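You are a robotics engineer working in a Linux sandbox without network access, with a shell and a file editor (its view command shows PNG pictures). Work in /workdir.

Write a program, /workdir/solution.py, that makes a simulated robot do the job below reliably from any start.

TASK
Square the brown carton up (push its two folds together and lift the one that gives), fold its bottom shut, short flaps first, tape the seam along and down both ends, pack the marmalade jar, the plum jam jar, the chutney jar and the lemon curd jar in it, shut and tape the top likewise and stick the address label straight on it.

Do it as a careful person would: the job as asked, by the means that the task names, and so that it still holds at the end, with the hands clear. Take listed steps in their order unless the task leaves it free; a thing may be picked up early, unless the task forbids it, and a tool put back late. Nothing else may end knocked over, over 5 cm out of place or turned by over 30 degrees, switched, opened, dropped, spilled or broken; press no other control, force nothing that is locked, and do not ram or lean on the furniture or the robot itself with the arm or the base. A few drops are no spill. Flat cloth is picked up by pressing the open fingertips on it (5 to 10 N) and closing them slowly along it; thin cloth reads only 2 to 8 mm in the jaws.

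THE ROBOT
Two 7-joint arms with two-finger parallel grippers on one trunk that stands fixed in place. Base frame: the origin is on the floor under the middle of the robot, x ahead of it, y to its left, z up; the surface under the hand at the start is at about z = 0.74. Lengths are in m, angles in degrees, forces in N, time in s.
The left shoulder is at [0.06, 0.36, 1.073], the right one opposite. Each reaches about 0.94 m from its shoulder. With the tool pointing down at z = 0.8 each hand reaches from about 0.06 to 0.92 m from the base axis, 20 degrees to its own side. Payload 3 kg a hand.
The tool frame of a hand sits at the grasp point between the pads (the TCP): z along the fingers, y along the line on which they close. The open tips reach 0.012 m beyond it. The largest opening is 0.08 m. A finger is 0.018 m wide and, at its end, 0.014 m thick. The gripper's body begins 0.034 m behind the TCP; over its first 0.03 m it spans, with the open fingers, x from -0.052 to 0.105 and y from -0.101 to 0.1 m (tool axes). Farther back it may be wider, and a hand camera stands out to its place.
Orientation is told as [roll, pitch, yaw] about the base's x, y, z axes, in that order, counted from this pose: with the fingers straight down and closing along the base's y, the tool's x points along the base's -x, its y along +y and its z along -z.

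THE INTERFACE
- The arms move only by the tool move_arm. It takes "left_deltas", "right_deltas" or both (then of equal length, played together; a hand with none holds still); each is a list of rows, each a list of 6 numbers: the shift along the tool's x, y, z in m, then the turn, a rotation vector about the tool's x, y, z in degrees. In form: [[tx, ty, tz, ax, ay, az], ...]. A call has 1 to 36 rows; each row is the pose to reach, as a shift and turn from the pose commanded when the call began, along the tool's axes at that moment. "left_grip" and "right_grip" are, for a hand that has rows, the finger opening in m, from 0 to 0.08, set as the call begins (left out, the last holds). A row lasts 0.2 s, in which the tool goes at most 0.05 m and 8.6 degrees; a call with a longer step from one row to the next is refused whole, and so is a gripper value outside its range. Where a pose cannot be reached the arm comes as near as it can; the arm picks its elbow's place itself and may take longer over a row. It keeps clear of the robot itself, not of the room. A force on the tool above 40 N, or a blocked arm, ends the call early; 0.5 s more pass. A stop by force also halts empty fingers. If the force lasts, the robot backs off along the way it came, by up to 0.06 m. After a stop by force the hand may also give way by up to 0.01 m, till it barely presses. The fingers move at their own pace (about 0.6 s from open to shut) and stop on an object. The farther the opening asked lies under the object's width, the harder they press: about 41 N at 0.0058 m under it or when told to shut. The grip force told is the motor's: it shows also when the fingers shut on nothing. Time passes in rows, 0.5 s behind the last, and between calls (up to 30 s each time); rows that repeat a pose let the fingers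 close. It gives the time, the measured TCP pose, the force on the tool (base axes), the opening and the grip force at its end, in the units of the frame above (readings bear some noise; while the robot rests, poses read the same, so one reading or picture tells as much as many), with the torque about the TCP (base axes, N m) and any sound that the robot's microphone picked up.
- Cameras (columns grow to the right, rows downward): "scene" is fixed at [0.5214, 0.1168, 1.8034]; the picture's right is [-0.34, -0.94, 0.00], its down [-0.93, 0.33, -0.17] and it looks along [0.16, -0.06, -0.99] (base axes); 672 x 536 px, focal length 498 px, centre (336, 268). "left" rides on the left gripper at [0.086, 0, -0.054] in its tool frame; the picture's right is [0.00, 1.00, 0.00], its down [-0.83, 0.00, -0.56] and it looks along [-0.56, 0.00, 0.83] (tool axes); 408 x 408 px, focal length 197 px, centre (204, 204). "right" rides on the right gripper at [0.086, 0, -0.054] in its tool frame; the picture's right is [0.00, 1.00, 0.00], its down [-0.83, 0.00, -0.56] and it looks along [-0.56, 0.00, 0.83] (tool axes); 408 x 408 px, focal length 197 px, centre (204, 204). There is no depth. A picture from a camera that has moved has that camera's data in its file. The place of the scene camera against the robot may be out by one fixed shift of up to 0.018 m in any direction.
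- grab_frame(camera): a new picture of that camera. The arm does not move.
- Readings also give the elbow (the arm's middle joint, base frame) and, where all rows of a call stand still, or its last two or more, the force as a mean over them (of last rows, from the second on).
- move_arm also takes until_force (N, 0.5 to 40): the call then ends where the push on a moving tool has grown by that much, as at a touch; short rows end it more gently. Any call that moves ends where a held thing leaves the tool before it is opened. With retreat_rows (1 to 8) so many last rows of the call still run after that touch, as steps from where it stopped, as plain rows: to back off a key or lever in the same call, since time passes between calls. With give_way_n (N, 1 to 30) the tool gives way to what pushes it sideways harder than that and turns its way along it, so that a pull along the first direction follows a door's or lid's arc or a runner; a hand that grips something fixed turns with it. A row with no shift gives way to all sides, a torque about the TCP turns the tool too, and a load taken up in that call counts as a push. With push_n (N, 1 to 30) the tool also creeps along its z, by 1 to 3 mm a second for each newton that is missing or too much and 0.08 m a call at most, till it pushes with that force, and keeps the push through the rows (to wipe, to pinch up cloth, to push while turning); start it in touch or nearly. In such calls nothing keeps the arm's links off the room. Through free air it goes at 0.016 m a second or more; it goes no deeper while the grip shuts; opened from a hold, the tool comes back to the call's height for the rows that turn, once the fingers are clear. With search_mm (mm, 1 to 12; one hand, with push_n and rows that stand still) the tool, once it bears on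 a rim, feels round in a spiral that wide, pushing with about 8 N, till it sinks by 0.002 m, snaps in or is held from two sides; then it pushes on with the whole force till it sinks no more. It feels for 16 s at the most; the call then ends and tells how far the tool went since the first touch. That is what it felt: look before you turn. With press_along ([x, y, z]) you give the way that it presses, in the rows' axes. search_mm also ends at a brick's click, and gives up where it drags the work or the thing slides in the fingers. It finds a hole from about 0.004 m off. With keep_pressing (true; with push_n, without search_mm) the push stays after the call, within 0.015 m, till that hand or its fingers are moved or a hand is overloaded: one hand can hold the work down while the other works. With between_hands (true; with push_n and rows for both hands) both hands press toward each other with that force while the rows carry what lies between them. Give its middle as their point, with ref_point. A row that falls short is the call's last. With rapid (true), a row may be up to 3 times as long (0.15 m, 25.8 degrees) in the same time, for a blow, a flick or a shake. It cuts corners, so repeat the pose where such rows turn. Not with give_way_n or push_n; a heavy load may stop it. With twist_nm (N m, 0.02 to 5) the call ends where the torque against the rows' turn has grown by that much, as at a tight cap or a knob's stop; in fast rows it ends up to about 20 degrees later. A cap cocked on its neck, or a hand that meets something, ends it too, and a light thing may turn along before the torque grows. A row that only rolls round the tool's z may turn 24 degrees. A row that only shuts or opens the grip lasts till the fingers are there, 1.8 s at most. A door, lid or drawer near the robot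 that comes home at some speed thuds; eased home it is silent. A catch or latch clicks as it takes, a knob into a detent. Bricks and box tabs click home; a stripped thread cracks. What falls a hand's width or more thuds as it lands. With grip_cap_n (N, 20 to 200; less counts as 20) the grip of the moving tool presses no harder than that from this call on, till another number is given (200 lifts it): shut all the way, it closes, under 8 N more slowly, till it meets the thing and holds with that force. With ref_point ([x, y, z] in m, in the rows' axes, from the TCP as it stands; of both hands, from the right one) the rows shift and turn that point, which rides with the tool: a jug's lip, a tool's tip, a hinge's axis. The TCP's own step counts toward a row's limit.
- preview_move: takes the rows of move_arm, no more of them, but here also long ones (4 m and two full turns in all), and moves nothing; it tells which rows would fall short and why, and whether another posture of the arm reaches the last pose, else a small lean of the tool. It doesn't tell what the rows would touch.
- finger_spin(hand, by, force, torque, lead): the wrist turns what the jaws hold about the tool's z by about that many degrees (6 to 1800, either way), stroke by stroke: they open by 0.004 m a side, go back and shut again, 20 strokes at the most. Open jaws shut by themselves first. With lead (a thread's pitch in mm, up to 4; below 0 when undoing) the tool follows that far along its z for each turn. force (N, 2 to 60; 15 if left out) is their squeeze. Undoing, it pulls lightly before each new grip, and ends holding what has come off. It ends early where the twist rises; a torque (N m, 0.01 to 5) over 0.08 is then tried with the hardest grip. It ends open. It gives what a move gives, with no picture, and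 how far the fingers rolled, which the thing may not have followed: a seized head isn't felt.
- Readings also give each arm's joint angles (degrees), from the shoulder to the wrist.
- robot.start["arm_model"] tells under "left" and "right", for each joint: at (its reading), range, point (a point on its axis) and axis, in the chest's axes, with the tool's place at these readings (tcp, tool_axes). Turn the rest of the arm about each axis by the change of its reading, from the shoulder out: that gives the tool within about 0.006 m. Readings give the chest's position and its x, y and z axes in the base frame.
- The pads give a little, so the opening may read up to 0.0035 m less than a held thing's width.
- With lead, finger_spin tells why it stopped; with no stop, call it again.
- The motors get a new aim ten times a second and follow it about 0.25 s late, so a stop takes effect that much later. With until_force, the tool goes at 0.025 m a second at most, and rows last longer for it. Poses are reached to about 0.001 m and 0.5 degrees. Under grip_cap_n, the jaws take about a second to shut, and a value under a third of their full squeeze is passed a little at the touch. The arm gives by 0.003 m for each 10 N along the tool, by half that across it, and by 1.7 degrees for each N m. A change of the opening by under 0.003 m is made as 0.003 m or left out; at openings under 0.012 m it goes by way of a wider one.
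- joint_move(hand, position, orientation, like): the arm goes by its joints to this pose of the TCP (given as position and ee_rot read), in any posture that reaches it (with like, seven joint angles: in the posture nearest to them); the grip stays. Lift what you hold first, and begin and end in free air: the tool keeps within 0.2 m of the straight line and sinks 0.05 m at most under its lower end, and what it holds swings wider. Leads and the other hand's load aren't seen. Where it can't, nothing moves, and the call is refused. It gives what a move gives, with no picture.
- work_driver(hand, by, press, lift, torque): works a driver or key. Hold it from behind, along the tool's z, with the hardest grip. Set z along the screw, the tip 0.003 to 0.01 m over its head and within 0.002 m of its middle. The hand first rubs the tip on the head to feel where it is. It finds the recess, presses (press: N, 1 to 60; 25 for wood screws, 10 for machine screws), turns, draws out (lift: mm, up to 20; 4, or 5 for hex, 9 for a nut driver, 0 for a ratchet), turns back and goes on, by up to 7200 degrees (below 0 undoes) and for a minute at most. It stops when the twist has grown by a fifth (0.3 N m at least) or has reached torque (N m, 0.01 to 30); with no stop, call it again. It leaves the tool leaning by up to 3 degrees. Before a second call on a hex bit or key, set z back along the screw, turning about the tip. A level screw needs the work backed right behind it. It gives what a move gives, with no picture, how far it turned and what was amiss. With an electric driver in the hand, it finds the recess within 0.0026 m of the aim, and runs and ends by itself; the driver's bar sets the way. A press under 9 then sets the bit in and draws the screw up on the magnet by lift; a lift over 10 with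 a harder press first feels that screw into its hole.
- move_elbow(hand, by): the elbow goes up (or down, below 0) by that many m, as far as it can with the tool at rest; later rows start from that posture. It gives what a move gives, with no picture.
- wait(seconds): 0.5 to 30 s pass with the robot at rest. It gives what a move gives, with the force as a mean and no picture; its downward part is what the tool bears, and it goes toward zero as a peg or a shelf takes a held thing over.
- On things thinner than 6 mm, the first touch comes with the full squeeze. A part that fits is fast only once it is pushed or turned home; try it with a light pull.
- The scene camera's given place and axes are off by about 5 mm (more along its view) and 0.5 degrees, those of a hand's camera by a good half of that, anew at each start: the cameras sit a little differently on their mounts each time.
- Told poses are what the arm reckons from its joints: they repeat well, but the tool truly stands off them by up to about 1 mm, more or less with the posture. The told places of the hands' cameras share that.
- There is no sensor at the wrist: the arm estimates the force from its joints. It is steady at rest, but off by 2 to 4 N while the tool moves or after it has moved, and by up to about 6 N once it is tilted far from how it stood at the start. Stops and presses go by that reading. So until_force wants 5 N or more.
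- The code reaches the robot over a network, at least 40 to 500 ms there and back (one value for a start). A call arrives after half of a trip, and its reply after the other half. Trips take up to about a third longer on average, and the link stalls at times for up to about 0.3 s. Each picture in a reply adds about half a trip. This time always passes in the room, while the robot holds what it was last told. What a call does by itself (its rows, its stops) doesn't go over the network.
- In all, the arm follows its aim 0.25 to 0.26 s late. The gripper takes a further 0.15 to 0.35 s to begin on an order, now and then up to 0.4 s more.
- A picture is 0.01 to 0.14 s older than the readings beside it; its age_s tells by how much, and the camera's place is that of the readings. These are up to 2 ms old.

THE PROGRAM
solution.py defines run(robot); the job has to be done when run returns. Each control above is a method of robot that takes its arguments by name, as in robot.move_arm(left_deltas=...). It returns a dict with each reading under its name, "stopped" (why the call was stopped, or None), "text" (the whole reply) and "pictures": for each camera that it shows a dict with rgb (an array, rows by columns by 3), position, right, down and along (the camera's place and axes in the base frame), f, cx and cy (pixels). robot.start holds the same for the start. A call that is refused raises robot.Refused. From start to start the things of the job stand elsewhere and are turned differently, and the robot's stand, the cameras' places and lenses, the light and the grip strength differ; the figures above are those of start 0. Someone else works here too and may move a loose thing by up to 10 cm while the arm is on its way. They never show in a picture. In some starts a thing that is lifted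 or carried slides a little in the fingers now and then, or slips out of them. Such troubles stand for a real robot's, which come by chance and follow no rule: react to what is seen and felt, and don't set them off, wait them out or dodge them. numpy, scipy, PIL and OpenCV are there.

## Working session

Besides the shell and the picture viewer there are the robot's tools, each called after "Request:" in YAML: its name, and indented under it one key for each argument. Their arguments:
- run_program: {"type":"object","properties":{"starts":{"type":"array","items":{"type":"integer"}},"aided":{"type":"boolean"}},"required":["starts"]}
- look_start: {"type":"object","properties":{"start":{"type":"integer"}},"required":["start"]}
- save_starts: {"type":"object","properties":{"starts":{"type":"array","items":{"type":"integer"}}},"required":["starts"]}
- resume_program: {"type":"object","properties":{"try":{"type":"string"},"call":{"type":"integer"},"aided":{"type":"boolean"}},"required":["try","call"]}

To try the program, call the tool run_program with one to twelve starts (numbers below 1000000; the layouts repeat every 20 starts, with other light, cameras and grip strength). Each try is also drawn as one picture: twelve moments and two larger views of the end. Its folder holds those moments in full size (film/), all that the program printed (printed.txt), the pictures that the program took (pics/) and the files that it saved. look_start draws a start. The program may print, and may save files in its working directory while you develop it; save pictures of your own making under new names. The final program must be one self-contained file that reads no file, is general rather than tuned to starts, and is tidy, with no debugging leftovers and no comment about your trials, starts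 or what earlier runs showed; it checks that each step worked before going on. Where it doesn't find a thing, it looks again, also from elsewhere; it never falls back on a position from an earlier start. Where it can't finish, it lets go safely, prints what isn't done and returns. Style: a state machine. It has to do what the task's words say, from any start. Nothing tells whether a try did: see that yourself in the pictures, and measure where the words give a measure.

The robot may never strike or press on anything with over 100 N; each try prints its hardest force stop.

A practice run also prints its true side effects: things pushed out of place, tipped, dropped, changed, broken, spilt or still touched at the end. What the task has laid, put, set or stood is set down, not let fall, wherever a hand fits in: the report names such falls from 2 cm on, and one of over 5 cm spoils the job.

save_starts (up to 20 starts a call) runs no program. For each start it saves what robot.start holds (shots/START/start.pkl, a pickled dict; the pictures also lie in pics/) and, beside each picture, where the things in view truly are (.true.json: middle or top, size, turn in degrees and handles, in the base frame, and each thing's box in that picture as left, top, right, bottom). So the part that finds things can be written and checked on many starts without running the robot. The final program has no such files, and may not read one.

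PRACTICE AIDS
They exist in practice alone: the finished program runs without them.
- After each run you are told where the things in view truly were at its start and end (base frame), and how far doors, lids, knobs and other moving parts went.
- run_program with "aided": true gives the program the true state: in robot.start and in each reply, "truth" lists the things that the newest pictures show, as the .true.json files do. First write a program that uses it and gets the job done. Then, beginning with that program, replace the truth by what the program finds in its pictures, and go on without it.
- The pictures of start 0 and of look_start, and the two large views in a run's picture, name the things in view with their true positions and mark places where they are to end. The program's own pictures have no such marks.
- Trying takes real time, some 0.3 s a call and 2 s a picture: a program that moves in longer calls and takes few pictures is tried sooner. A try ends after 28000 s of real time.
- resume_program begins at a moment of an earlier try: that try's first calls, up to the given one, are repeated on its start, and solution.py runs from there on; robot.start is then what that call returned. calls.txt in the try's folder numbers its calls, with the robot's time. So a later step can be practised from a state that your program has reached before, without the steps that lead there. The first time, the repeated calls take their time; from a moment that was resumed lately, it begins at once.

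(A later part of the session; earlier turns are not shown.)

```bash
cd /workdir; cat src/b_pic.py src/c_match.py src/d_things.py
```

```text
# ---------------------------------------------------------------- pictures

WOOD = vec(205, 155, 85)
PAD_OUTLINE = np.array([(-4.5, -23.5), (-8.5, -20.5), (-20.5, 3.5), (-8.5, 24.5), (7.5, 24.5), (12.5, 14.5),
                        (11.5, 7.5), (17.5, -.5), (17.5, -12.5), (13.5, -22.5)])
PAD_SEEN_AT = vec(.044, .0385, .0937)
DIRECTIONS = 12
SHARP, BROAD = 1, 2.5
COLOURS = ('red', 'tray', 'tape', 'white', 'black', 'lid')


def ramp(value, low, high):
    return np.clip((value - low) / (high - low), 0, 1)


def blur(image, sigma):
    return cv2.GaussianBlur(image, (0, 0), sigma)


def grid(xs, ys, z=0.):
    """Points of a level grid, one row for each y."""
    x, y = np.meshgrid(xs, ys)
    return np.dstack([x, y, np.full(x.shape, z)])


def peak(scores):
    """Column and row of the best score, to a fraction of a cell."""
    row, col = np.unravel_index(np.argmax(scores), scores.shape)

    def fine(line, i):
        if not 0 < i < len(line) - 1:
            return i
        return i + (line[i + 1] - line[i - 1]) / (2 * (2 * line[i] - line[i - 1] - line[i + 1]) + 1e-9)
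    return vec(fine(scores[row], col), fine(scores[:, col], row))


def mount_error(shot):
    """How far a hand camera sits off its told place, from where it sees its open finger pads."""
    light = np.asarray(shot['rgb'], np.float32).max(2)
    pad = np.zeros((71, 71), np.uint8)
    cv2.fillPoly(pad, [np.int32((PAD_OUTLINE + 35) * 16)], 255, cv2.LINE_AA, 4)
    pad = np.float32(pad) / 255
    rim = blur(pad, 3) - pad
    seen = []
    for image in (light, light[:, ::-1]):
        window = image[228:342, 54:168]
        dark, bright = np.percentile(window, (3, 50))
        scores = cv2.matchTemplate(np.float32(ramp(window, dark, (dark + bright) / 2)), rim, cv2.TM_CCORR)
        seen.append(peak(scores) + (54 + 35.5, 228 + 35.5))
    (left, left_row), (right, right_row) = seen
    right = light.shape[1] - right
    depth = 2 * PAD_SEEN_AT[0] * shot['f'] / (right - left)
    middle = vec((left + right) / 2 - shot['cx'], (left_row + right_row) / 2 - shot['cy'], shot['f'])
    error = PAD_SEEN_AT * (0, 1, 1) - middle * depth / shot['f']
    return error if np.linalg.norm(error) < .011 else np.zeros(3)


def even_exposure(rgb):
    """The picture as bright as it takes to give wood and card their usual shade."""
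    tints = np.log((rgb + 3) / WOOD)
    wooden = np.ptp(tints, axis=2) < .15
    return np.float32(rgb * (WOOD[1] / np.percentile(rgb[wooden, 1], 60) if wooden.mean() > .05 else 1))


def calibration(shot, tool):
    """A hand camera's mount error and colour gains, from an open hand's view over the table."""
    mount = mount_error(shot)
    picture = Picture(shot, tool, OPEN, mount, 1)
    table = grid(np.arange(.56, .75, .01), np.arange(-.6, .5, .01), TABLE)
    colours = picture.sample(np.float32(shot['rgb']), table)[picture.sample(picture.clear, table) > .9]
    return mount, WOOD / np.median(colours, 0)


class Picture:
    """One frame of a hand camera with its corrected place and colours."""

    def __init__(self, shot, tool, gap, mount, gains):
        self.rgb = even_exposure(np.float32(shot['rgb']) * gains)
        self.axes = np.array([shot['right'], shot['down'], shot['along']], float)
        self.eye = vec(*shot['position']) + mount @ self.axes
        self.focal = shot['f']
        self.centre = vec(shot['cx'], shot['cy']) - .5
        self.clear = self.free_view(tool, gap)

    def project(self, points, shifts=np.zeros(3)):
        """Columns and rows at which points show."""
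        local, offset = np.float32((points - self.eye) @ self.axes.T), np.float32(shifts @ self.axes.T)
        scale = np.float32(self.focal) / np.maximum(local[..., 2] + offset[..., 2], np.float32(1e-3))
        return [(local[..., i] + offset[..., i]) * scale + np.float32(self.centre[i]) for i in (0, 1)]

    def free_view(self, tool, gap):
        """1 where the hand does not hide the view."""
        clear = np.ones(self.rgb.shape[:2], np.uint8)
        parts = [[(x, y, z) for x in (-.01, .024) for y in (-.1, .1) for z in (-.034, -.05)]]
        for side in (-1, 1):
            parts.append([(x * half, side * (gap / 2 + y), z) for x in (-1, 1)
                          for half, z, ys in ((.011, .014, (-.002, .012)), (.015, -.036, (0, .036))) for y in ys])
        for part in parts:
            corners = np.column_stack(self.project(tool[0] + np.array(part) @ tool[1].T))
            cv2.fillConvexPoly(clear, cv2.convexHull(np.int32(corners)), 0)
        clear[[0, -1]] = clear[:, [0, -1]] = 0
        return np.float32(cv2.erode(clear, np.ones((5, 5))))

    def sample(self, image, points):
        """Values of an image at a grid of points in space."""
        return cv2.remap(image, *(np.clip(p, -9, 999) for p in self.project(points)), cv2.INTER_LINEAR)

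    @cached_property
    def colours(self):
        """For each kind of surface, how much each pixel looks like it (0 to 1)."""
        red, green, blue = np.moveaxis(blur(self.rgb, .6) + 3, 2, 0)
        warm, yellow = np.log(red / green), np.log(green / blue)
        pale = np.maximum(ramp(blue, 95, 135) * ramp(yellow, .55, .4), ramp(warm, .21, .14) * ramp(green, 170, 200))
        checks = cv2.morphologyEx(np.float32(pale), cv2.MORPH_CLOSE, cv2.getStructuringElement(cv2.MORPH_ELLIPSE, (9, 9)))
        kinds = {'red': ramp(warm, .75, 1.05) * ramp(yellow, .75, .5),
                 'tray': ramp(warm, .45, .65) * ramp(yellow, .45, .3),
                 'tape': ramp(warm + .5 * yellow, .78, .98) * ramp(yellow, .6, .8),
                 'white': ramp(warm, .25, .15) * ramp(yellow, .42, .28) * ramp(green, 110, 160),
                 'black': ramp(red, 125, 95) * ramp(warm, .3, .15),
                 'lid': checks}
        return {kind: np.float32(share * self.clear) for kind, share in kinds.items()}

    @cached_property
    def edges(self):
        """Thin maps of the sharp edges, one for each direction of the edge's normal."""
        sharp = blur(self.rgb, .9) - .8 * blur(self.rgb, 3)
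        sharp *= 160 / (blur(self.rgb.mean(2), 4) + 30)[..., None]
        dx, dy = cv2.Scharr(sharp, -1, 1, 0) / 32, cv2.Scharr(sharp, -1, 0, 1) / 32
        maps = []
        for k in range(DIRECTIONS):
            c, s = cosd(180 * k / DIRECTIONS), sind(180 * k / DIRECTIONS)
            across = np.linalg.norm(c * dx + s * dy, axis=2)
            along = np.linalg.norm(c * dy - s * dx, axis=2)
            beside = [cv2.warpAffine(across, vec(1, 0, d * c, 0, 1, d * s).reshape(2, 3), across.shape[::-1])
                      for d in (-1, 1)]
            strength = np.maximum(across - 2 * along - .4, 0) * (across >= np.maximum(*beside))
            maps.append(np.float32(strength / (strength + 1.5) * self.clear))
        return maps

    @cached_property
    def fields(self):
        """The edge and colour maps one under the other, spread narrowly and widely."""
        return {sigma: np.vstack([2.5 * sigma * (blur(m, sigma) - blur(m, 3 * sigma)) * self.clear for m in self.edges]
                                 + [blur(self.colours[kind], sigma) * self.clear for kind in COLOURS])
                for sigma in (SHARP, BROAD)}


# ---------------------------------------------------------------- matching shapes to pictures

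EDGE = -1


class Shape:
    """What a thing looks like, as weighted marks in its own frame: edges and coloured spots."""

    def __init__(self):
        self.marks = np.zeros((0, 8))
        self.panels = []

    def add(self, points, tangent, kind, weight):
        self.marks = np.vstack([self.marks, np.hstack([points, np.tile([*tangent, kind, weight], (len(points), 1))])])

    def line(self, start, end, weight=1., spacing=.008):
        count = math.ceil(np.linalg.norm(end - start) / spacing)
        self.add(start + np.outer((np.arange(count) + .5) / count, end - start), end - start, EDGE, weight)

    def patch(self, corners, z, colour, edge=.5, margin=.004):
        """A level patch of one colour with its corners anticlockwise."""
        corners = np.array([(x, y, z) for x, y in corners])
        for start, end in zip(corners, np.roll(corners, -1, 0)):
            self.line(start, end, edge)
            points = self.marks[-math.ceil(np.linalg.norm(end - start) / .008):, :3]
            for side in (1, -1):
                self.add(points + side * margin * unit(np.cross(UP, end - start)), UP, COLOURS.index(colour), side)
        return self

    def panel(self, corner, along, across):
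        """A sheet of card that shows its rim and hides what is behind it."""
        self.panels.append(np.column_stack([along, across, np.cross(along, across), corner]))
        for start, run in ((corner, along), (corner + across, along), (corner, across), (corner + along, across)):
            self.line(start, start + run)

    def seen_from(self, eye):
        """The marks that no panel hides."""
        points, shown = self.marks[:, :3], np.ones(len(self.marks), bool)
        for panel in self.panels:
            into = np.linalg.inv(panel[:, :3]).T
            start, end = (points - panel[:, 3]) @ into, (eye - panel[:, 3]) @ into
            share = start[:, 2] / (start[:, 2] - end[2] + 1e-12)
            hit = (start + share[:, None] * (end - start))[:, :2]
            shown &= ~((share > .012) & (share < 1) & (abs(hit - .5) < .5).all(1))
        return self.marks[shown]


def oblong(u0, u1, w0, w1):
    return [(u0, w0), (u1, w0), (u1, w1), (u0, w1)]


def circle(radius, u=0., w=0.):
    return [(u + radius * cosd(a), w + radius * sind(a)) for a in range(0, 360, 18)]


def agreement(pictures, shape, place, shifts=np.zeros((1, 3)), sigma=SHARP):
    """How well the pictures show the shape at a place, for each shift, and how much of it is in view."""
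    axes, origin = turn(UP, place.yaw), place.at(z=0)
    total, in_view = 0., 0.
    for picture in pictures:
        marks = shape.seen_from((picture.eye - origin) @ axes)
        points = origin + marks[:, :3] @ axes.T
        run = np.subtract(picture.project(points + .05 * marks[:, 3:6] @ axes.T), picture.project(points))
        direction = np.round(np.arctan2(run[1], run[0]) / np.pi * DIRECTIONS + DIRECTIONS / 2) % DIRECTIONS
        layer = np.where(marks[:, 6] == EDGE, direction, DIRECTIONS + marks[:, 6])
        height, width = picture.clear.shape
        cols, rows = picture.project(points, shifts[:, None])
        values = cv2.remap(picture.fields[sigma], np.clip(cols, 0, width - 1),
                           np.clip(rows, 0, height - 1) + np.float32(layer * height), cv2.INTER_LINEAR)
        total = total + values @ np.float32(marks[:, 7])
        in_view += picture.sample(picture.clear, points[None])[0] @ np.maximum(marks[:, 7], 0)
    return total, in_view


def candidates(pictures, shape, near, reach, swing, cell, sigma):
    """The best place at each heading within a reach and a swing, best first, with its score."""
    steps = np.arange(-round(reach / cell), round(reach / cell) + 1) * cell
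    shifts = grid(steps, steps).reshape(-1, 3)
    pitch = math.degrees(1.5 * cell / np.linalg.norm(shape.marks[:, :2], axis=1).max())
    found = []
    for yaw in near.yaw + pitch * np.arange(-round(swing / pitch), round(swing / pitch) + 1):
        scores = agreement(pictures, shape, replace(near, yaw=yaw), shifts, sigma)[0]
        x, y, _ = shifts[np.argmax(scores)]
        found.append((scores.max(), Place(near.x + x, near.y + y, yaw)))
    return sorted(found, key=lambda pair: -pair[0])


def refine(pictures, shape, place, swing):
    for cell, sigma in ((.002, BROAD), (.001, SHARP), (.0004, SHARP)):
        score, place = candidates(pictures, shape, place, 3 * cell, swing * cell / .002, cell, sigma)[0]
    return score, place


def locate(pictures, shape, near, reach, swing):
    """The place that fits the pictures best, and the share of the shape that they confirm there."""
    rough = candidates(pictures, shape, near, reach, swing, .005, BROAD)[:4]
    score, place = max((refine(pictures, shape, place, min(swing, 3)) for _, place in rough), key=lambda pair: pair[0])
    return place, score / max(agreement(pictures, shape, place)[1], 1)


# ---------------------------------------------------------------- the things of the job

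LENGTH, WIDTH, CARD = .21, .15, .0033
WALL, FLAP, SHORT_HINGE = .0505, .076, .047
END, FLAT = .1085, 2.3
JAR_TOP, LABEL_HEIGHT = .798, .815
LID_TINT = {'marmalade': (85, 60), 'plum jam': (25, 0), 'chutney': (35, 28), 'lemon curd': (35, 130)}
LABEL_LENGTH, LABEL_WIDTH = .114, .076

GUN = (Shape().patch(circle(.037, .038, .009), .797, 'red').patch(circle(.054, .038, .009), .797, 'tape', margin=.006)
       .patch(oblong(-.153, -.035, -.028, -.005), .777, 'red'))
TRAY = Shape().patch(oblong(-.09, .09, -.09, .09), .752, 'tray', margin=.006)
LEAFLET = Shape().patch(oblong(0, .04, -.21, .21), .742, 'white', margin=.006)
JAR = Shape().patch(circle(.0235), JAR_TOP, 'lid')


def label_shape(height):
    corners = oblong(-LABEL_LENGTH / 2, LABEL_LENGTH / 2, -LABEL_WIDTH / 2, LABEL_WIDTH / 2)
    return Shape().patch(corners, height, 'white', edge=1, margin=.003)


LABEL = label_shape(LABEL_HEIGHT)


@dataclass(frozen=True)
class Carton:
    """The carton as a tube with flaps. Lying, its working end points at the robot; standing, it points up.

    skew is the angle between neighbouring walls. flaps are the working end's near, far, left and right
    flaps, in degrees inward from straight. sealed says that the other end is taped shut.
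    """
    place: Place
    standing: bool = False
    sealed: bool = False
    skew: float = FLAT
    flaps: tuple = (0, 0, 0, 0)

    @property
    def rim(self):
        """Height of the standing carton's upper hinges."""
        return TABLE + 2 * WALL + (.002 if self.sealed else FLAP)

    @property
    def top(self):
        return self.place.at(z=self.rim)

    def with_flap(self, index, angle):
        return replace(self, flaps=(*self.flaps[:index], angle, *self.flaps[index + 1:]))

    @cached_property
    def shape(self):
        u, w = vec(1, 0, 0), vec(0, 1, 0)
        if self.standing:
            deep, axis, middle = w, UP, UP * (self.rim - WALL)
        else:
            deep, axis, middle = UP, -w, UP * (TABLE + CARD + WIDTH / 2 * sind(self.skew))
        long, short = u * LENGTH, (u * cosd(self.skew) + deep * sind(self.skew)) * WIDTH
        sides = ((long, -short, WALL), (-long, short, WALL), (-short, -long, SHORT_HINGE), (short, long, SHORT_HINGE))
        shape = Shape()
        for (run, offset, hinge), angle in zip(sides, self.flaps):
            outward = unit(np.cross(run, axis))
            start = middle + (offset - run) / 2 + outward * CARD / 2
            shape.panel(start - axis * hinge, run, 2 * hinge * axis)
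            start, run = start + .003 * unit(run), run - .006 * unit(run)
            shape.panel(start + axis * hinge, run, FLAP * (axis * cosd(angle) - outward * sind(angle)))
            if not self.sealed:
                shape.panel(start - axis * hinge, run, -FLAP * axis)
        return shape


def table_edge(pictures):
    """How far ahead the table begins."""
    xs = np.arange(.15, .7, .002)
    points = grid(xs, np.arange(-.4, .2, .01), TABLE)
    warmth = np.median([picture.sample(picture.rgb[..., 0] - picture.rgb[..., 2], points) for picture in pictures], (0, 1))
    return xs[np.argmax(warmth > .7 * (WOOD[0] - WOOD[2]))]


def evidence(pictures, carton, shifts=np.zeros((1, 3)), sigma=BROAD):
    """How much speaks for a carton, for each shift. Edges that should show and do not count against it."""
    score, in_view = agreement(pictures, carton.shape, carton.place, shifts, sigma)
    return score - .04 * in_view


def likeliest(pictures, cartons, play, sigma):
    """The one of some cartons that fits best, if each may lie off its place by some play."""
    shifts = grid(*[play * vec(0, -1, 1)] * 2).reshape(-1, 3)
    scores = np.array([evidence(pictures, carton, shifts, sigma) for carton in cartons])
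    best, shift = np.unravel_index(np.argmax(scores), scores.shape)
    place = cartons[best].place
    return replace(cartons[best], place=Place(*(place.at() + shifts[shift])[:2], place.yaw))


def fit_carton(pictures, carton, reach, swing):
    """The carton's place, skew and flaps as the pictures show them, sought from a guess."""
    carton = replace(carton, place=candidates(pictures, carton.shape, carton.place, reach, swing, .005, BROAD)[0][1])
    for spread, play, sigma in ((1, .005, BROAD), (.2, .001, SHARP)):
        if not carton.sealed:
            skews = np.unique(np.clip(carton.skew + spread * np.arange(-40, 41, 4), FLAT, 94))
            carton = likeliest(pictures, [replace(carton, skew=skew) for skew in skews], play, sigma)
        for index, most in enumerate((90, 90, 105, 105) if carton.standing else ()):
            angles = np.unique(np.clip(carton.flaps[index] + spread * np.arange(-180, 181, 5), -95, most))
            carton = likeliest(pictures, [carton.with_flap(index, angle) for angle in angles], 0, sigma)
        carton = replace(carton, place=refine(pictures, carton.shape, carton.place, 3)[1])
    return carton


def recognise(pictures, guesses, reach, swing):
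    """The carton that fits best, sought from each guess, and the share of it that the pictures confirm."""
    carton = likeliest(pictures, [fit_carton(pictures, guess, reach, swing) for guess in guesses], 0, SHARP)
    score, in_view = agreement(pictures, carton.shape, carton.place)
    return carton, score[0] / max(in_view, 1)


def taped(picture, carton, side):
    """Whether tape runs from the middle of the seam to one end of the carton and down its wall."""
    line = [(u, .002) for u in np.arange(0, .1, .003)] + [(END, z) for z in np.arange(-.012, -.042, -.003)]
    points = np.array([[carton.place.at(side * u, w, carton.rim + z) for u, z in line] for w in (-.012, .012, -.045, .045)])
    orange = np.log(picture.sample(blur(picture.rgb, .8), points) + 3) @ vec(1, -.5, -.5)
    return np.mean(orange[:2].min(0) - orange[2:].mean(0) < .15) < .08


def band(picture, colour, points, across, width):
    """How far to the side of some points a band of one colour runs, and how distinct it is."""
    offsets = np.arange(-.07, .07, .001)
    profile = picture.sample(picture.colours[colour], np.array(points)[:, None] + offsets[:, None] * across).mean(0)
    margin = np.ones(6) / -12
    scores = np.correlate(profile, np.hstack([margin, np.ones(round(width / .001)) * .001 / width, margin]), 'same')
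    return offsets[np.argmax(scores)], scores.max()


def find_jars(pictures, near, reach, count, taboo):
    """The places of the likeliest jars around a place and outside some blocks, each with its quality."""
    steps = np.arange(-reach, reach, .004)
    shifts = grid(steps, steps).reshape(-1, 3)
    scores = agreement(pictures, JAR, replace(near, yaw=0), shifts, BROAD)[0]
    for block in taboo:
        scores[block.distance(near.at() + shifts) < .015] = -np.inf
    jars = []
    for _ in range(count):
        best = shifts[np.argmax(scores)]
        jars.append(locate(pictures, JAR, Place(near.x + best[0], near.y + best[1]), .005, 0))
        scores[np.linalg.norm(shifts - best, axis=1) < .044] = -np.inf
    return jars


def name_jars(picture, places, names):
    """The place of each named jar, told by the colour of its lid."""
    def tint(place):
        steps = np.linspace(-.013, .013, 14)
        lid = picture.sample(picture.rgb, grid(place.x + steps, place.y + steps, JAR_TOP)).reshape(-1, 3)
        return -np.diff(lid[lid.sum(1) <= np.percentile(lid.sum(1), 40)].mean(0))
    unlike = [[np.linalg.norm(tint(place) - LID_TINT[name]) for place in places] for name in names]
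    return {names[row]: places[col] for row, col in zip(*linear_sum_assignment(unlike))}
```

```bash
cd /workdir; cat src/g_room.py; cat spy.py mk.py dev.py ed.py; ls runs/056_start5 | head -30
```

```text
# ---------------------------------------------------------------- room to work in

HAND_HULL = np.array([(0, y, .012) for y in (-.02, .02)]
                     + [(x, y, z) for x in (-.02, .02) for y in np.linspace(-.1, .1, 9) for z in (-.036, -.11)]
                     + [(-.052, 0, -.045), (.075, 0, -.05), (.108, 0, -.05), (.108, 0, -.08)]
                     + [(x, y, -.21) for x in (-.05, .05) for y in (-.05, .05)])


@dataclass(frozen=True)
class Block:
    """Something to keep clear of: a box with rounded corners, which may slope away along its u."""
    place: Place
    half_u: float
    half_w: float
    top: float
    rounding: float = .02
    slope: float = 0.

    def distance(self, points):
        u, w, z = np.moveaxis((points - self.place.at()) @ turn(UP, self.place.yaw), -1, 0)
        beyond = abs(u - self.slope * z) - self.half_u, abs(w) - self.half_w
        return np.maximum(np.hypot(*np.maximum(np.add(beyond, self.rounding), 0)) - self.rounding, z + TABLE - self.top)


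def outline(carton):
    """Points round the room that the carton takes up on the table."""
    if carton.standing:
        return np.array([carton.place.at(u, w) for u, w in circle(.15)])
    half_u, half_w, steps = (LENGTH + WIDTH * cosd(carton.skew)) / 2, WALL + FLAP, np.linspace(-1, 1, 17)
    return np.array([carton.place.at(u * half_u, w * half_w) for u in steps for w in steps if 1 in (abs(u), abs(w))])


# What the hands do at each of the carton's sites, as pairs of poses, and where that is easiest.

def at_flat_site(carton):
    return [beside_folds(carton.place, -.008, .003, .009)]


def at_lying_site(carton):
    folds = [] if carton.sealed else [on_folds(carton.place, 120, 28, 0), on_folds(carton.place, 56, 1, -.04)]
    rolled = [tumbling(carton.place, 90, .02)] if carton.sealed else []
    return folds + rolled + [(tipping(carton, carton.place, 0), None)]


def at_bench(carton):
    flaps = -70 if carton.sealed else 0
    return ([fold(carton, angle, .025) for fold in (folding_short, folding_long) for angle in (flaps, 30)]
            + [spreading(carton, long, -135) for long in (True, False) if carton.sealed] + at_tape_site(carton))


def at_tape_site(carton):
    return [(straddling(carton, 0), taping(carton, -.02, .014, 55, USUAL_DROOP))]


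def at_tumble_site(carton):
    return [tumbling(carton.place, 0, .02)]


def at_label_site(carton):
    return [(lowering_label(carton, .03), dabbing(carton, .04, 0, 0))]


EASIEST = {at_flat_site: Place(.5, -.22, -100), at_lying_site: Place(.51, -.22, -113), at_bench: Place(.47, -.22, -119),
           at_tape_site: Place(.47, -.22, -114), at_tumble_site: Place(.48, -.22, -104),
           at_label_site: Place(.47, -.22, -114)}


@dataclass
class Room:
    """What stands round the carton."""
    edge: float
    leaflet: Place
    tray: Place
    label: Place
    gun: Place
    jars: dict

    @property
    def feeder(self):
        return Block(self.label.shifted(.015), .072, .06, LABEL_HEIGHT)

    @property
    def blocks(self):
        return [Block(self.leaflet.shifted(.1), .1, .215, 1.005, slope=.75), Block(self.tray, .09, .09, .752), self.feeder,
                Block(self.gun.shifted(.038, .009), .054, .054, .797, .054), Block(self.gun.shifted(.09, -.04), .066, .024, .797),
                Block(self.gun.shifted(-.085, -.017), .07, .02, .781),
                *(Block(jar, .024, .024, JAR_TOP, .024) for jar in self.jars.values())]

    def strain(self, carton, work, shifts=np.zeros((1, 3))):
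        """How awkward some work is with the carton at its place, for each shift of it."""
        poses = [(hand, pose) for pair in work(carton) for hand, pose in zip(HANDS, pair) if pose is not None]
        hulls = np.vstack([outline(carton)] + [point + HAND_HULL @ axes.T for _, (point, axes) in poses])
        clearance = np.min([block.distance(hulls + shifts[:, None]).min(1) for block in self.blocks], 0)
        reaches = [np.linalg.norm(backed(pose, .21)[0] + shifts - SHOULDER[hand], axis=1) for hand, pose in poses]
        x, y, _ = (carton.place.at() + shifts).T
        easiest = EASIEST[work]
        faults = ((.015 - clearance) / .004, (np.max(reaches, 0) - .76) / .01, (.3 - np.min(reaches, 0)) / .01,
                  (self.edge + .1 - x) / .01)
        return (sum(np.maximum(fault, 0) ** 2 for fault in faults)
                + ((x - easiest.x) / .04) ** 2 + ((y - easiest.y) / .07) ** 2 + ((carton.place.yaw - easiest.yaw) / 7) ** 2)

    def site(self, carton, work):
        """The place where a carton suits some work best."""
        easiest, found = EASIEST[work], []
        shifts = grid(np.arange(-.08, .2, .01), np.arange(-.14, .18, .01)).reshape(-1, 3)
        for yaw in easiest.yaw + np.arange(-32, 21, 4):
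            strains = self.strain(replace(carton, place=replace(easiest, yaw=yaw)), work, shifts)
            found.append((strains.min(), Place(*(easiest.at() + shifts[np.argmin(strains)])[:2], yaw)))
        return min(found, key=lambda pair: pair[0])[1]

    def better_site(self, carton, work):
        """The best place for some work, if it is worth shoving the carton there."""
        site = self.site(carton, work)
        return site if self.strain(carton, work) > self.strain(replace(carton, place=site), work) + 3 else None


# ==== development harness (not part of the program)
import pickle as _pk, traceback as _tb, time as _time
def _true(T):
    """what the truth list says of the carton"""
    o={}
    for k in('bottom','top'):
        P=[T.get('brown carton %s %s flap'%(s,k)) for s in('front','back','left','right')]
        for a,b in((0,1),(2,3)):
            if P[a] and P[b] and 'pivot' in P[a]:
                o.setdefault(k+'_c',np.round((np.array(P[a]['pivot'])+P[b]['pivot'])/2,4).tolist())
        for p in P[:2]:
            if p and 'axis' in p: o['yaw']=round(wrap(math.degrees(math.atan2(p['axis'][1],p['axis'][0]))+90,180)-90,1)
        o[k]=[p and round(p['now']) for p in P]
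    for n,s in(('left wall',0),('right wall',0),('back wall',1)):
        if 'brown carton '+n in T: v=T['brown carton '+n]['now']; o['skew']=round(180-v if s else v)
    return o
class _Spy:
    def __init__(s,r,n=0):
        s.r=r; s.start=r.start; s.Refused=r.Refused; s.log=[]; s.last=r.start; s.T={}; s.tag=''; s.n=n; s.out=open('trace.txt','w',buffering=1)
    def say(s,*a): print(*a,file=s.out)
    def __getattr__(s,k):
        f=getattr(s.r,k)
        def g(**a):
            try: x=f(**a)
            except s.r.Refused as e: s.say('  REFUSED',k,e); raise
            s.n+=1
            if k!='preview_move' and k!='grab_frame':
                s.last=x; s.T={}
                hs=[h for h in('left','right') if h+'_deltas' in a or a.get('hand')==h]
                s.say('   %d t%.1f %s'%(s.n,x['t'],k[0]),*['%s %s F%s g%.4f q%s'%(h[0].upper(),np.round(x[h+'_position'],3).tolist(),x[h+'_ft_force'],x[h+'_finger_gap'],[round(q) for q in x[h+'_joint angles']]) for h in hs],
                      *[l for l in x['text'].split('\n') if 'heard' in l or 'out of reach' in l],('STOP '+x['stopped'][:200]) if x['stopped'] else '')
            if k=='grab_frame':
                T={t['name']:t for t in x.get('truth') or []}; s.T.update(T); h=a['camera']
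                s.log.append(dict(cam=h,t=s.last['t'],truth=T,tag=s.tag,n=s.n,shot=dict(x['pictures'][h]),reading={q:v for q,v in s.last.items() if q.startswith(('left_','right_'))},
                                  guesses=[(g.place.x,g.place.y,g.place.yaw,g.standing,g.sealed,g.skew,g.flaps) for g in s.job.guesses]))
                _pk.dump(s.log[-1],open('shot_%03d.pkl'%s.n,'wb'))
            return x
        return g
def _plain(v):
    if isinstance(v,Carton): return ('Carton',[_plain(getattr(v,k)) for k in('place','standing','sealed','skew','flaps')])
    if isinstance(v,Place): return ('Place',[v.x,v.y,v.yaw])
    if isinstance(v,Room): return ('Room',[_plain(getattr(v,k)) for k in('edge','leaflet','tray','label','gun','jars')])
    if isinstance(v,dict): return ('dict',{k:_plain(x) for k,x in v.items()})
    if isinstance(v,list): return ('list',[_plain(x) for x in v])
    return ('raw',v)
def _rich(p):
    k,v=p
    if k=='Place': return Place(*v)
    if k in('Carton','Room'): return globals()[k](*map(_rich,v))
    if k=='dict': return {a:_rich(x) for a,x in v.items()}
    return [_rich(x) for x in v] if k=='list' else v
def _show(c): return '(%.4f %.4f %.1f) %s%s skew %.0f flaps %s'%(c.place.x,c.place.y,c.place.yaw,'standing' if c.standing else 'lying',' sealed' if c.sealed else '',c.skew,np.round(c.flaps).astype(int).tolist())
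class _Halt(Exception): pass
def _drive(robot,resume=None,until=None,setbacks=3):
    snap=resume and _pk.load(open('/workdir/runs/%s/state_%03d.pkl'%resume,'rb'))
    spy=_Spy(robot,resume[1] if resume else 0)
    if snap: spy.start=dict(snap['reading'],pictures={'right':None}); spy.last=snap['reading']
    job=spy.job=Job(spy)
    if snap:
        vars(job).update(_rich(snap['job'])); job.arms.aim=snap['aim']; job.history.pop()
        first=[snap['state']]; real=job.survey
        job.survey=lambda:first.pop() if first else real()
    G=globals()
    def logged(name,show):
        f=G[name]
        def g(*a,**k):
            t=_time.time(); r=f(*a,**k); spy.say('  .',name,show(r,*a),'%.1fs'%(_time.time()-t)); return r
        G[name]=g
    logged('recognise',lambda r,*a:'%s q%.3f\n       true %s'%(_show(r[0]),r[1],_true(spy.T)))
    logged('locate',lambda r,*a:'(%.4f %.4f %.1f) q%.2f'%(r[0].x,r[0].y,r[0].yaw,r[1]))
    logged('band',lambda r,*a:np.round(r,4)); logged('taped',lambda r,*a:(a[2],r))
    depth=[0]
    def watch(name):
        f=getattr(job,name)
        def g(*a):
            if not depth[0]:
                spy.tag=name; spy.say('== %s call %d t%.0f'%(name,spy.n,spy.last['t']))
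                _pk.dump(dict(state=name,aim=job.arms.aim,reading={k:v for k,v in job.arms.reading.items() if k not in('pictures','truth')},
                              job=_plain({k:v for k,v in vars(job).items() if k not in('robot','arms','first_view') and not callable(v)})),open('state_%03d.pkl'%spy.n,'wb'))
                if until and until(name,job) or name=='recover' and sum(h[0]=='recover' for h in job.history)>setbacks: raise _Halt(name)
            depth[0]+=1
            try: return f(*a)
            except Setback as e: spy.say('  SETBACK',e); raise
            finally: depth[0]-=1
        setattr(job,name,g)
    for name in 'survey inspect shove turn_round square stand tumble fold_short fold_long spread_long spread_short shut_top hold_down take_gun lay_tape return_gun pack take_label stick_label recover'.split():
        if not(snap and name=='survey'): watch(name)
    try: job.run()
    except _Halt as e: print('halted at',e,'call',spy.n)
    except Exception: spy.say(_tb.format_exc()); print(_tb.format_exc()[-600:])
    print(' '.join(h[0] for h in job.history if h[0]!='inspect'))
import sys
from dev import *
solution('def run(robot): _drive(robot%s)\n'%(''.join(','+a for a in sys.argv[1:])))
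import glob,pickle,json,sys,numpy as np,cv2
from PIL import Image
def build():
    src=''.join(open(f).read() for f in sorted(glob.glob('/workdir/src/*.py'))); open('/workdir/job.py','w').write(src)
build()
sys.path.insert(0,'/workdir')
from job import *
CAM=vec(.086,0,-.054); CAX=np.array([[0,1,0],[-.8268,0,-.5625],[-.5625,0,.8268]])
def shot(name):
    d=json.load(open(name+'.json')); d['rgb']=np.array(Image.open(name+'.png').convert('RGB')); return d
def toolof(s):
    R=np.array([s['right'],s['down'],s['along']]).T@CAX; return vec(*s['position'])-R@CAM,R
def things(n):
    T={}
    for f in sorted(glob.glob('/workdir/shots/%d/pics/*.true.json'%n)):
        for t in json.load(open(f))['things']: T[t['name']]=t
    return T
def pic(name,gap=.08,cal=None,gains=None):
    s=shot(name); c=shot(cal) if cal else s; m=mount_error(c)
    if gains is None:
        p=Picture(c,toolof(c),.08,m,1); X,Y=np.meshgrid(np.arange(.56,.75,.01),np.arange(-.6,.5,.01)); P=np.stack([X,Y,0*X+TABLE],-1)
        gains=WOOD/np.median(p.sample(p.rgb,P)[p.sample(p.clear,P)>.9],0)
    return Picture(s,toolof(s),gap,m,gains)
def sheet(ims,n=4,out='/workdir/v/a.png'):
    ims=[np.uint8(np.clip(i if i.ndim==3 else np.dstack([i*255]*3),0,255)) for i in ims]
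    while len(ims)%n: ims.append(0*ims[0])
    Image.fromarray(np.vstack([np.hstack(ims[i:i+n]) for i in range(0,len(ims),n)])).save(out)
def solution(tail):
    open('/workdir/solution.py','w').write(open('/workdir/job.py').read()+open('/workdir/spy.py').read()+tail)
def records(d):
    L=pickle.load(open(d+'/log.pkl','rb')); fs=[f[:-5] for f in sorted(glob.glob(d+'/pics/*.json'),key=lambda f:int(f.split('/')[-1].split('_')[0])) if not f.split('/')[-1].startswith('000') and not f.endswith('.true.json')]
    for e,f in zip(L,fs): e['file']=f
    return L
import glob
def rep(old,new,count=1):
    hits=[f for f in sorted(glob.glob('/workdir/src/*.py')) if old in open(f).read()]
    assert len(hits)==1,(hits,old)
    s=open(hits[0]).read(); assert count==0 or s.count(old)==count,(s.count(old),old)
    open(hits[0],'w').write(s.replace(old,new))
calls.txt
film
film.png
pics
printed.txt
shot_081.pkl
shot_089.pkl
shot_091.pkl
shot_093.pkl
shot_103.pkl
shot_112.pkl
shot_113.pkl
shot_120.pkl
shot_128.pkl
shot_130.pkl
shot_132.pkl
shot_142.pkl
shot_151.pkl
shot_159.pkl
shot_169.pkl
shot_178.pkl
shot_179.pkl
shot_186.pkl
shot_194.pkl
shot_196.pkl
shot_206.pkl
solution.py
state_079.pkl
state_086.pkl
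state_101.pkl
```

```bash
cd /workdir; cut -c1-190 runs/056_start5/trace.txt | sed -n 1,125p
```

```text
== take_gun call 79 t173
   80 t174.7 m R [0.49, -0.549, 0.909] F[-1.9, -0.7, 0.9] g0.0800 q[24, 4, -47, 143, 5, 35, -31] 
  . locate (0.5358 -0.5284 3.2) q0.57 0.2s
   82 t176.2 m R [0.488, -0.548, 0.799] F[-1.5, -0.4, 0.7] g0.0600 q[14, 24, -32, 141, 35, 22, -52] 
   83 t177.4 m R [0.489, -0.548, 0.769] F[-2.0, -0.3, -0.4] g0.0600 q[9, 28, -26, 139, 40, 20, -56] 
   84 t179.8 m R [0.488, -0.548, 0.769] F[-1.7, -0.7, -0.5] g0.0221 q[9, 28, -26, 139, 40, 19, -56] 
   85 t181.6 m R [0.489, -0.548, 0.889] F[-1.9, 0.1, -5.3] g0.0221 q[25, 8, -48, 143, 10, 32, -34] 
   86 t183.7 m R [0.49, -0.548, 1.069] F[-1.0, 0.0, -3.1] g0.0221 q[25, -19, -46, 133, -16, 62, -15] 
== lay_tape call 86 t184
   87 t187.6 m R [0.371, -0.368, 1.162] F[-3.0, -2.6, -4.5] g0.0221 q[24, -16, -44, 127, 29, 118, 2] 
   88 t188.8 m R [0.438, -0.269, 1.132] F[-2.5, -3.5, -4.1] g0.0221 q[30, -5, -38, 123, 41, 110, 3] 
  . band [0.011  0.3816] 0.0s
   90 t189.7 m R [0.438, -0.269, 1.132] F[-4.0, -2.2, -4.1] g0.0221 q[30, -2, -39, 122, 42, 114, 2] 
  . band [0.009  0.4406] 0.0s
   92 t190.6 m R [0.438, -0.269, 1.132] F[-2.9, -2.9, -4.1] g0.0221 q[30, 0, -39, 120, 42, 118, 1] 
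  . band [0.001 0.491] 0.0s
   94 t191.8 m R [0.438, -0.269, 1.12] F[-2.3, -3.5, -2.9] g0.0221 q[29, 1, -39, 121, 42, 117, -1] 
   95 t193.7 m R [0.439, -0.269, 1.108] F[-3.4, -2.3, -1.3] g0.0219 q[29, 3, -39, 121, 42, 116, -3] heard: rip STOP stopped in row 7 (right hand): the force on the tool changed by as much as
   96 t197.7 m R [0.372, -0.364, 1.107] F[-1.2, -1.6, 3.6] g0.0219 q[22, -6, -43, 128, 29, 119, -9] heard: rip, rip, rip 
   97 t202.3 m R [0.295, -0.478, 0.989] F[-2.9, -2.4, -3.5] g0.0221 q[8, 21, -50, 131, 22, 123, -81] 
   98 t204.2 m R [0.303, -0.468, 0.989] F[-4.4, -3.7, -4.8] g0.0221 q[9, 20, -50, 131, 24, 123, -79] heard: rip STOP stopped in row 7 (right hand): the force on the tool changed by as much a
   99 t207.2 m R [0.304, -0.465, 0.939] F[-7.0, -10.1, -3.6] g0.0223 q[6, 28, -45, 130, 26, 119, -84] heard: rip 
   100 t210.8 m R [0.27, -0.516, 1.152] F[-3.5, -2.2, -4.1] g0.0223 q[17, -13, -56, 123, 7, 133, -19] heard: snap 
   101 t212.5 m L [0.514, -0.155, 1.004] F[-1.9, -1.2, -1.3] g0.0497 q[17, 29, 31, 96, 16, 55, -90] 
== inspect call 101 t212
   102 t214.7 m L [0.542, -0.119, 1.107] F[-1.5, -0.3, -0.7] g0.0798 q[27, 24, 23, 82, -9, 76, -74] 
  . recognise (0.4740 -0.2152 -124.3) standing skew 88 flaps [89, 49, 86, 32] q0.168
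       true {'bottom_c': [0.474, -0.2165, 0.917], 'yaw': -124.0, 'bottom': [90, 90, 90, 90], 'top': [None, None, -1, None], 'skew': 87} 1.6s
== return_gun call 103 t215
   104 t219.5 m R [0.49, -0.546, 1.038] F[-1.8, -0.7, -4.8] g0.0223 q[16, -26, -44, 151, -11, 28, -22] 
   105 t221.7 m R [0.489, -0.545, 0.805] F[-0.7, -0.6, -3.1] g0.0223 q[113, -27, -139, 153, 13, -14, -50] 
   106 t223.7 m R [0.489, -0.545, 0.782] F[-1.8, -0.1, -3.8] g0.0221 q[116, -31, -143, 151, 14, -17, -51] 
   107 t226.2 m R [0.489, -0.545, 0.769] F[-0.9, -0.4, -2.8] g0.0221 q[117, -34, -144, 150, 14, -19, -52] STOP stopped in row 9 (right hand): the force on the tool changed by as much as was 
   108 t227.9 m R [0.49, -0.545, 0.769] F[-1.6, -0.1, 1.0] g0.0600 q[118, -34, -144, 150, 14, -19, -52] 
   109 t230.2 m R [0.456, -0.548, 1.022] F[-0.1, -0.4, 0.4] g0.0600 q[12, -30, -44, 158, -16, 26, -21] 
   110 t231.5 m R [0.48, -0.55, 1.101] F[-0.5, -1.0, 0.1] g0.0600 q[14, -20, -35, 132, -12, 66, -14] 
== inspect call 110 t232
   111 t234.5 m L [0.541, -0.116, 1.107] F[-2.6, -1.5, -1.1] g0.0798 q[27, 24, 23, 83, -9, 75, -74] R [0.406, -0.315, 1.107] F[-0.3, -0.5, -0.4] g0.0800 q[31, -40, -20, 148, -14, 70, -36] 
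  . recognise (0.4736 -0.2158 -123.9) standing skew 88 flaps [90, 89, 90, 81] q0.159
       true {'bottom_c': [0.474, -0.2165, 0.917], 'yaw': -124.0, 'bottom': [90, 90, 90, 90], 'top_c': [0.474, -0.2165, 0.82], 'top': [None, None, -1, 1], 'skew': 87} 1.3s
  . taped (1, np.False_) 0.0s
== hold_down call 113 t234
   114 t239.4 m L [0.516, -0.153, 1.054] F[-1.0, -0.9, -0.7] g0.0697 q[17, 26, 31, 94, 17, 60, -88] R [0.479, -0.549, 1.1] F[-0.9, -0.3, -0.9] g0.0800 q[13, -20, -34, 132, -12, 65, -14] 
   115 t240.4 m L [0.516, -0.153, 0.999] F[-1.3, -1.2, 0.0] g0.0697 q[17, 29, 30, 96, 16, 54, -90] 
   116 t241.9 m L [0.516, -0.153, 0.959] F[-0.2, -1.8, 1.1] g0.0697 q[17, 32, 30, 98, 16, 50, -91] 
   117 t243.5 m L [0.516, -0.152, 0.936] F[-1.6, -1.2, 0.0] g0.0497 q[18, 34, 30, 99, 16, 48, -92] 
   118 t244.9 m L [0.517, -0.153, 0.933] F[-2.1, -0.7, 18.0] g0.0497 q[18, 35, 30, 98, 15, 47, -92] 
== take_gun call 118 t245
   119 t246.7 m R [0.488, -0.548, 0.909] F[-1.3, 0.4, 0.5] g0.0800 q[18, 3, -41, 143, 4, 35, -30] 
  . locate (0.5388 -0.5254 3.6) q0.57 0.2s
   121 t248.1 m R [0.491, -0.545, 0.799] F[-0.7, -0.2, 1.0] g0.0600 q[8, 22, -27, 141, 29, 21, -48] 
   122 t250.1 m R [0.492, -0.545, 0.769] F[-0.5, 0.8, 1.3] g0.0600 q[6, 28, -23, 139, 36, 19, -53] 
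   123 t252.2 m R [0.492, -0.545, 0.769] F[-0.9, 1.4, 0.8] g0.0221 q[6, 28, -23, 139, 35, 19, -53] 
   124 t254.0 m R [0.492, -0.545, 0.889] F[-0.6, -0.3, -4.7] g0.0221 q[19, 7, -41, 143, 8, 32, -33] 
   125 t255.6 m R [0.491, -0.545, 1.069] F[-1.8, -0.5, -4.5] g0.0221 q[19, -17, -40, 133, -12, 61, -17] 
== lay_tape call 125 t256
   126 t258.7 m R [0.371, -0.367, 1.162] F[-2.7, -2.3, -4.1] g0.0221 q[18, -14, -38, 126, 29, 120, 0] 
   127 t259.9 m R [0.438, -0.267, 1.131] F[-3.1, -3.4, -4.0] g0.0221 q[24, -4, -32, 123, 41, 111, 2] 
  . band [0.012  0.4105] 0.0s
   129 t260.8 m R [0.438, -0.268, 1.132] F[-3.7, -2.3, -4.2] g0.0221 q[24, -1, -33, 121, 42, 115, 1] 
  . band [0.008 0.544] 0.0s
   131 t261.8 m R [0.438, -0.268, 1.132] F[-2.5, -2.1, -4.4] g0.0221 q[24, 1, -33, 120, 42, 118, 0] 
  . band [0.    0.538] 0.0s
   133 t262.9 m R [0.438, -0.268, 1.12] F[-2.2, -1.6, -4.7] g0.0221 q[24, 1, -33, 120, 42, 117, -1] 
   134 t264.8 m R [0.438, -0.267, 1.108] F[-3.4, -2.4, -1.9] g0.0219 q[23, 2, -32, 121, 42, 116, -3] heard: rip STOP stopped in row 7 (right hand): the force on the tool changed by as much a
   135 t268.8 m R [0.374, -0.364, 1.107] F[-3.5, -1.8, 2.9] g0.0219 q[17, -4, -38, 128, 29, 120, -10] heard: rip, rip, rip 
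   136 t273.1 m R [0.298, -0.478, 0.988] F[-1.8, -1.8, -4.6] g0.0221 q[4, 20, -46, 130, 22, 123, -79] 
   137 t275.0 m R [0.304, -0.468, 0.988] F[-2.7, -3.7, -4.8] g0.0221 q[4, 20, -45, 130, 23, 123, -78] heard: rip STOP stopped in row 6 (right hand): the force on the tool changed by as much 
   138 t278.0 m R [0.306, -0.467, 0.939] F[-7.0, -7.9, -3.3] g0.0221 q[2, 27, -42, 130, 25, 118, -82] heard: rip 
   139 t280.9 m R [0.272, -0.516, 1.152] F[-2.7, -3.0, -3.2] g0.0221 q[11, -11, -51, 123, 7, 133, -22] heard: snap 
   140 t282.7 m L [0.516, -0.153, 1.003] F[-1.6, 0.4, -1.8] g0.0497 q[16, 29, 31, 96, 16, 54, -89] 
== inspect call 140 t283
   141 t284.2 m L [0.54, -0.116, 1.106] F[-0.1, -0.3, -1.3] g0.0798 q[26, 24, 23, 83, -10, 75, -74] 
  . recognise (0.4746 -0.2154 -124.1) standing skew 88 flaps [90, 81, 94, 86] q0.200
       true {'bottom_c': [0.475, -0.2165, 0.917], 'yaw': -124.0, 'bottom': [90, 90, 90, 90], 'top': [None, None, -1, None], 'skew': 87} 1.8s
  . taped (-1, np.False_) 0.0s
== turn_round call 142 t284
   143 t289.1 m L [0.475, -0.215, 1.05] F[-1.7, 0.4, -0.7] g0.0798 q[30, 35, 34, 78, -20, 73, -130] 
   144 t291.0 m L [0.475, -0.215, 0.952] F[-0.4, 0.4, -0.9] g0.0798 q[30, 40, 32, 85, -23, 62, -128] 
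   145 t292.2 m L [0.475, -0.215, 0.934] F[-0.2, -0.3, 0.0] g0.0798 q[30, 41, 32, 86, -23, 60, -128] 
   146 t293.6 m L [0.476, -0.216, 0.931] F[-1.7, 0.0, 11.6] g0.0796 q[30, 41, 31, 86, -24, 60, -127] 
   147 t301.4 m L [0.485, -0.219, 0.931] F[-0.6, -1.8, 9.3] g0.0791 q[42, 39, 14, 84, -10, 58, -31] 
   148 t309.2 m L [0.472, -0.22, 0.931] F[0.0, -0.7, 11.8] g0.0798 q[57, 37, -3, 86, 2, 57, 68] 
   149 t310.9 m L [0.471, -0.219, 1.002] F[0.4, -0.9, -0.7] g0.0798 q[57, 33, -3, 82, 1, 66, 69] 
== inspect call 149 t311
   150 t315.2 m L [0.518, -0.11, 1.107] F[-0.7, 0.1, -1.5] g0.0798 q[34, 18, 14, 89, -5, 73, -66] 
  . recognise (0.4746 -0.2154 -104.5) standing skew 88 flaps [90, 87, 101, 50] q0.157
       true {'bottom_c': [0.4755, -0.216, 0.917], 'yaw': -103.9, 'bottom': [90, 90, 90, 90], 'top': [None, None, None, 1], 'skew': 87} 1.8s
== hold_down call 151 t315
   152 t318.9 m L [0.493, -0.142, 1.054] F[-2.0, -0.9, -1.3] g0.0697 q[26, 15, 20, 107, 26, 47, -76] 
   153 t319.9 m L [0.493, -0.142, 0.999] F[-0.8, -0.9, 0.1] g0.0697 q[26, 19, 20, 110, 27, 40, -79] 
   154 t321.2 m L [0.493, -0.142, 0.959] F[-0.5, -1.3, -0.3] g0.0697 q[29, 23, 18, 111, 30, 36, -82] 
   155 t322.6 m L [0.494, -0.142, 0.936] F[-2.8, -0.9, 0.1] g0.0497 q[29, 25, 18, 111, 30, 34, -83] 
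   156 t324.0 m L [0.495, -0.142, 0.933] F[-1.8, 1.2, 18.3] g0.0497 q[29, 25, 19, 111, 30, 33, -84] 
== lay_tape call 156 t324
   157 t326.0 m R [0.429, -0.391, 1.162] F[-3.7, -2.6, -4.8] g0.0221 q[24, 12, -42, 101, 20, 140, -26] 
   158 t327.2 m R [0.458, -0.275, 1.132] F[-1.3, -1.8, -4.0] g0.0221 q[32, 15, -39, 103, 34, 133, -15] 
  . band [0.     0.5103] 0.0s
   160 t328.3 m R [0.458, -0.274, 1.119] F[-1.7, -1.8, -2.4] g0.0221 q[32, 16, -39, 104, 34, 132, -16] 
   161 t330.1 m R [0.459, -0.274, 1.108] F[-1.6, -2.6, -2.6] g0.0221 q[32, 17, -38, 104, 33, 131, -17] heard: rip STOP stopped in row 6 (right hand): the force on the tool changed by as much
   162 t334.1 m R [0.429, -0.389, 1.107] F[-2.4, -1.2, -0.1] g0.0219 q[23, 15, -41, 106, 20, 133, -30] heard: rip, rip, rip 
   163 t338.5 m R [0.394, -0.521, 0.988] F[-2.8, -1.7, -3.7] g0.0221 q[-2, 36, -33, 102, 14, 133, -87] 
   164 t340.4 m R [0.398, -0.509, 0.988] F[-3.1, -2.1, -4.8] g0.0221 q[1, 36, -34, 103, 15, 133, -87] heard: rip STOP stopped in row 7 (right hand): the force on the tool changed by as much 
   165 t343.4 m R [0.399, -0.507, 0.94] F[-4.7, -9.5, -4.1] g0.0223 q[-1, 41, -32, 103, 17, 129, -87] heard: rip 
   166 t346.2 m R [0.385, -0.566, 1.152] F[-2.8, -1.1, -5.4] g0.0223 q[12, 22, -49, 95, -1, 140, -56] heard: snap 
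   167 t348.0 m L [0.493, -0.142, 1.004] F[-1.9, -0.9, -0.8] g0.0497 q[28, 19, 19, 110, 28, 41, -79] 
== inspect call 167 t348
   168 t349.4 m L [0.505, -0.1, 1.108] F[-0.9, 0.7, -1.2] g0.0798 q[36, 15, 12, 94, -3, 72, -56] 
  . recognise (0.4756 -0.2140 -104.1) standing skew 88 flaps [50, 49, 91, 79] q0.177
       true {'bottom_c': [0.476, -0.2155, 0.917], 'yaw': -103.9, 'bottom': [90, 90, 90, 90], 'top': [None, None, None, 1], 'skew': 87} 2.0s
== return_gun call 169 t349
   170 t354.6 m R [0.489, -0.547, 1.038] F[-1.4, -0.8, -2.4] g0.0223 q[15, -25, -42, 151, -10, 28, -23] 
   171 t356.7 m R [0.488, -0.547, 0.804] F[-1.8, 0.3, -2.5] g0.0221 q[112, -27, -139, 153, 14, -14, -50] 
   172 t357.9 m R [0.488, -0.547, 0.78] F[-0.7, 0.1, -4.3] g0.0221 q[116, -32, -142, 151, 15, -17, -52] 
   173 t360.1 m R [0.488, -0.547, 0.77] F[-0.7, -0.1, -3.6] g0.0221 q[117, -34, -144, 150, 15, -18, -53] STOP stopped in row 8 (right hand): the force on the tool changed by as much as was a
   174 t361.9 m R [0.488, -0.547, 0.77] F[-0.8, 0.7, -0.5] g0.0600 q[117, -34, -144, 150, 15, -18, -53] 
   175 t364.1 m R [0.456, -0.549, 1.022] F[0.3, 0.1, -0.2] g0.0600 q[11, -30, -43, 157, -15, 26, -22] 
   176 t365.5 m R [0.481, -0.55, 1.1] F[-0.7, -1.0, 0.0] g0.0600 q[13, -20, -34, 132, -12, 65, -14] 
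== inspect call 176 t366
   177 t368.1 m L [0.505, -0.098, 1.107] F[-1.8, -0.5, -0.4] g0.0798 q[36, 15, 12, 94, -3, 72, -56] R [0.446, -0.33, 1.107] F[-0.7, -0.4, 0.2] g0.0800 q[34, -34, -26, 142, -15, 69, -58] 
  . recognise (0.4756 -0.2146 -103.8) standing skew 88 flaps [50, 85, 99, 100] q0.156
       true {'bottom_c': [0.476, -0.2155, 0.917], 'yaw': -103.9, 'bottom': [90, 90, 90, 90], 'top_c': [0.476, -0.2155, 0.82], 'top': [None, None, -1, 1], 'skew': 87} 1.5s
== hold_down call 179 t368
   180 t372.5 m L [0.493, -0.141, 1.054] F[-0.2, -0.8, -1.3] g0.0697 q[28, 15, 18, 108, 27, 46, -76] R [0.48, -0.55, 1.1] F[-1.8, 0.5, 0.1] g0.0800 q[13, -20, -34, 132, -12, 66, -15] 
   181 t373.5 m L [0.494, -0.141, 0.999] F[-2.2, -1.4, -1.2] g0.0697 q[28, 19, 18, 110, 28, 40, -79] 
```

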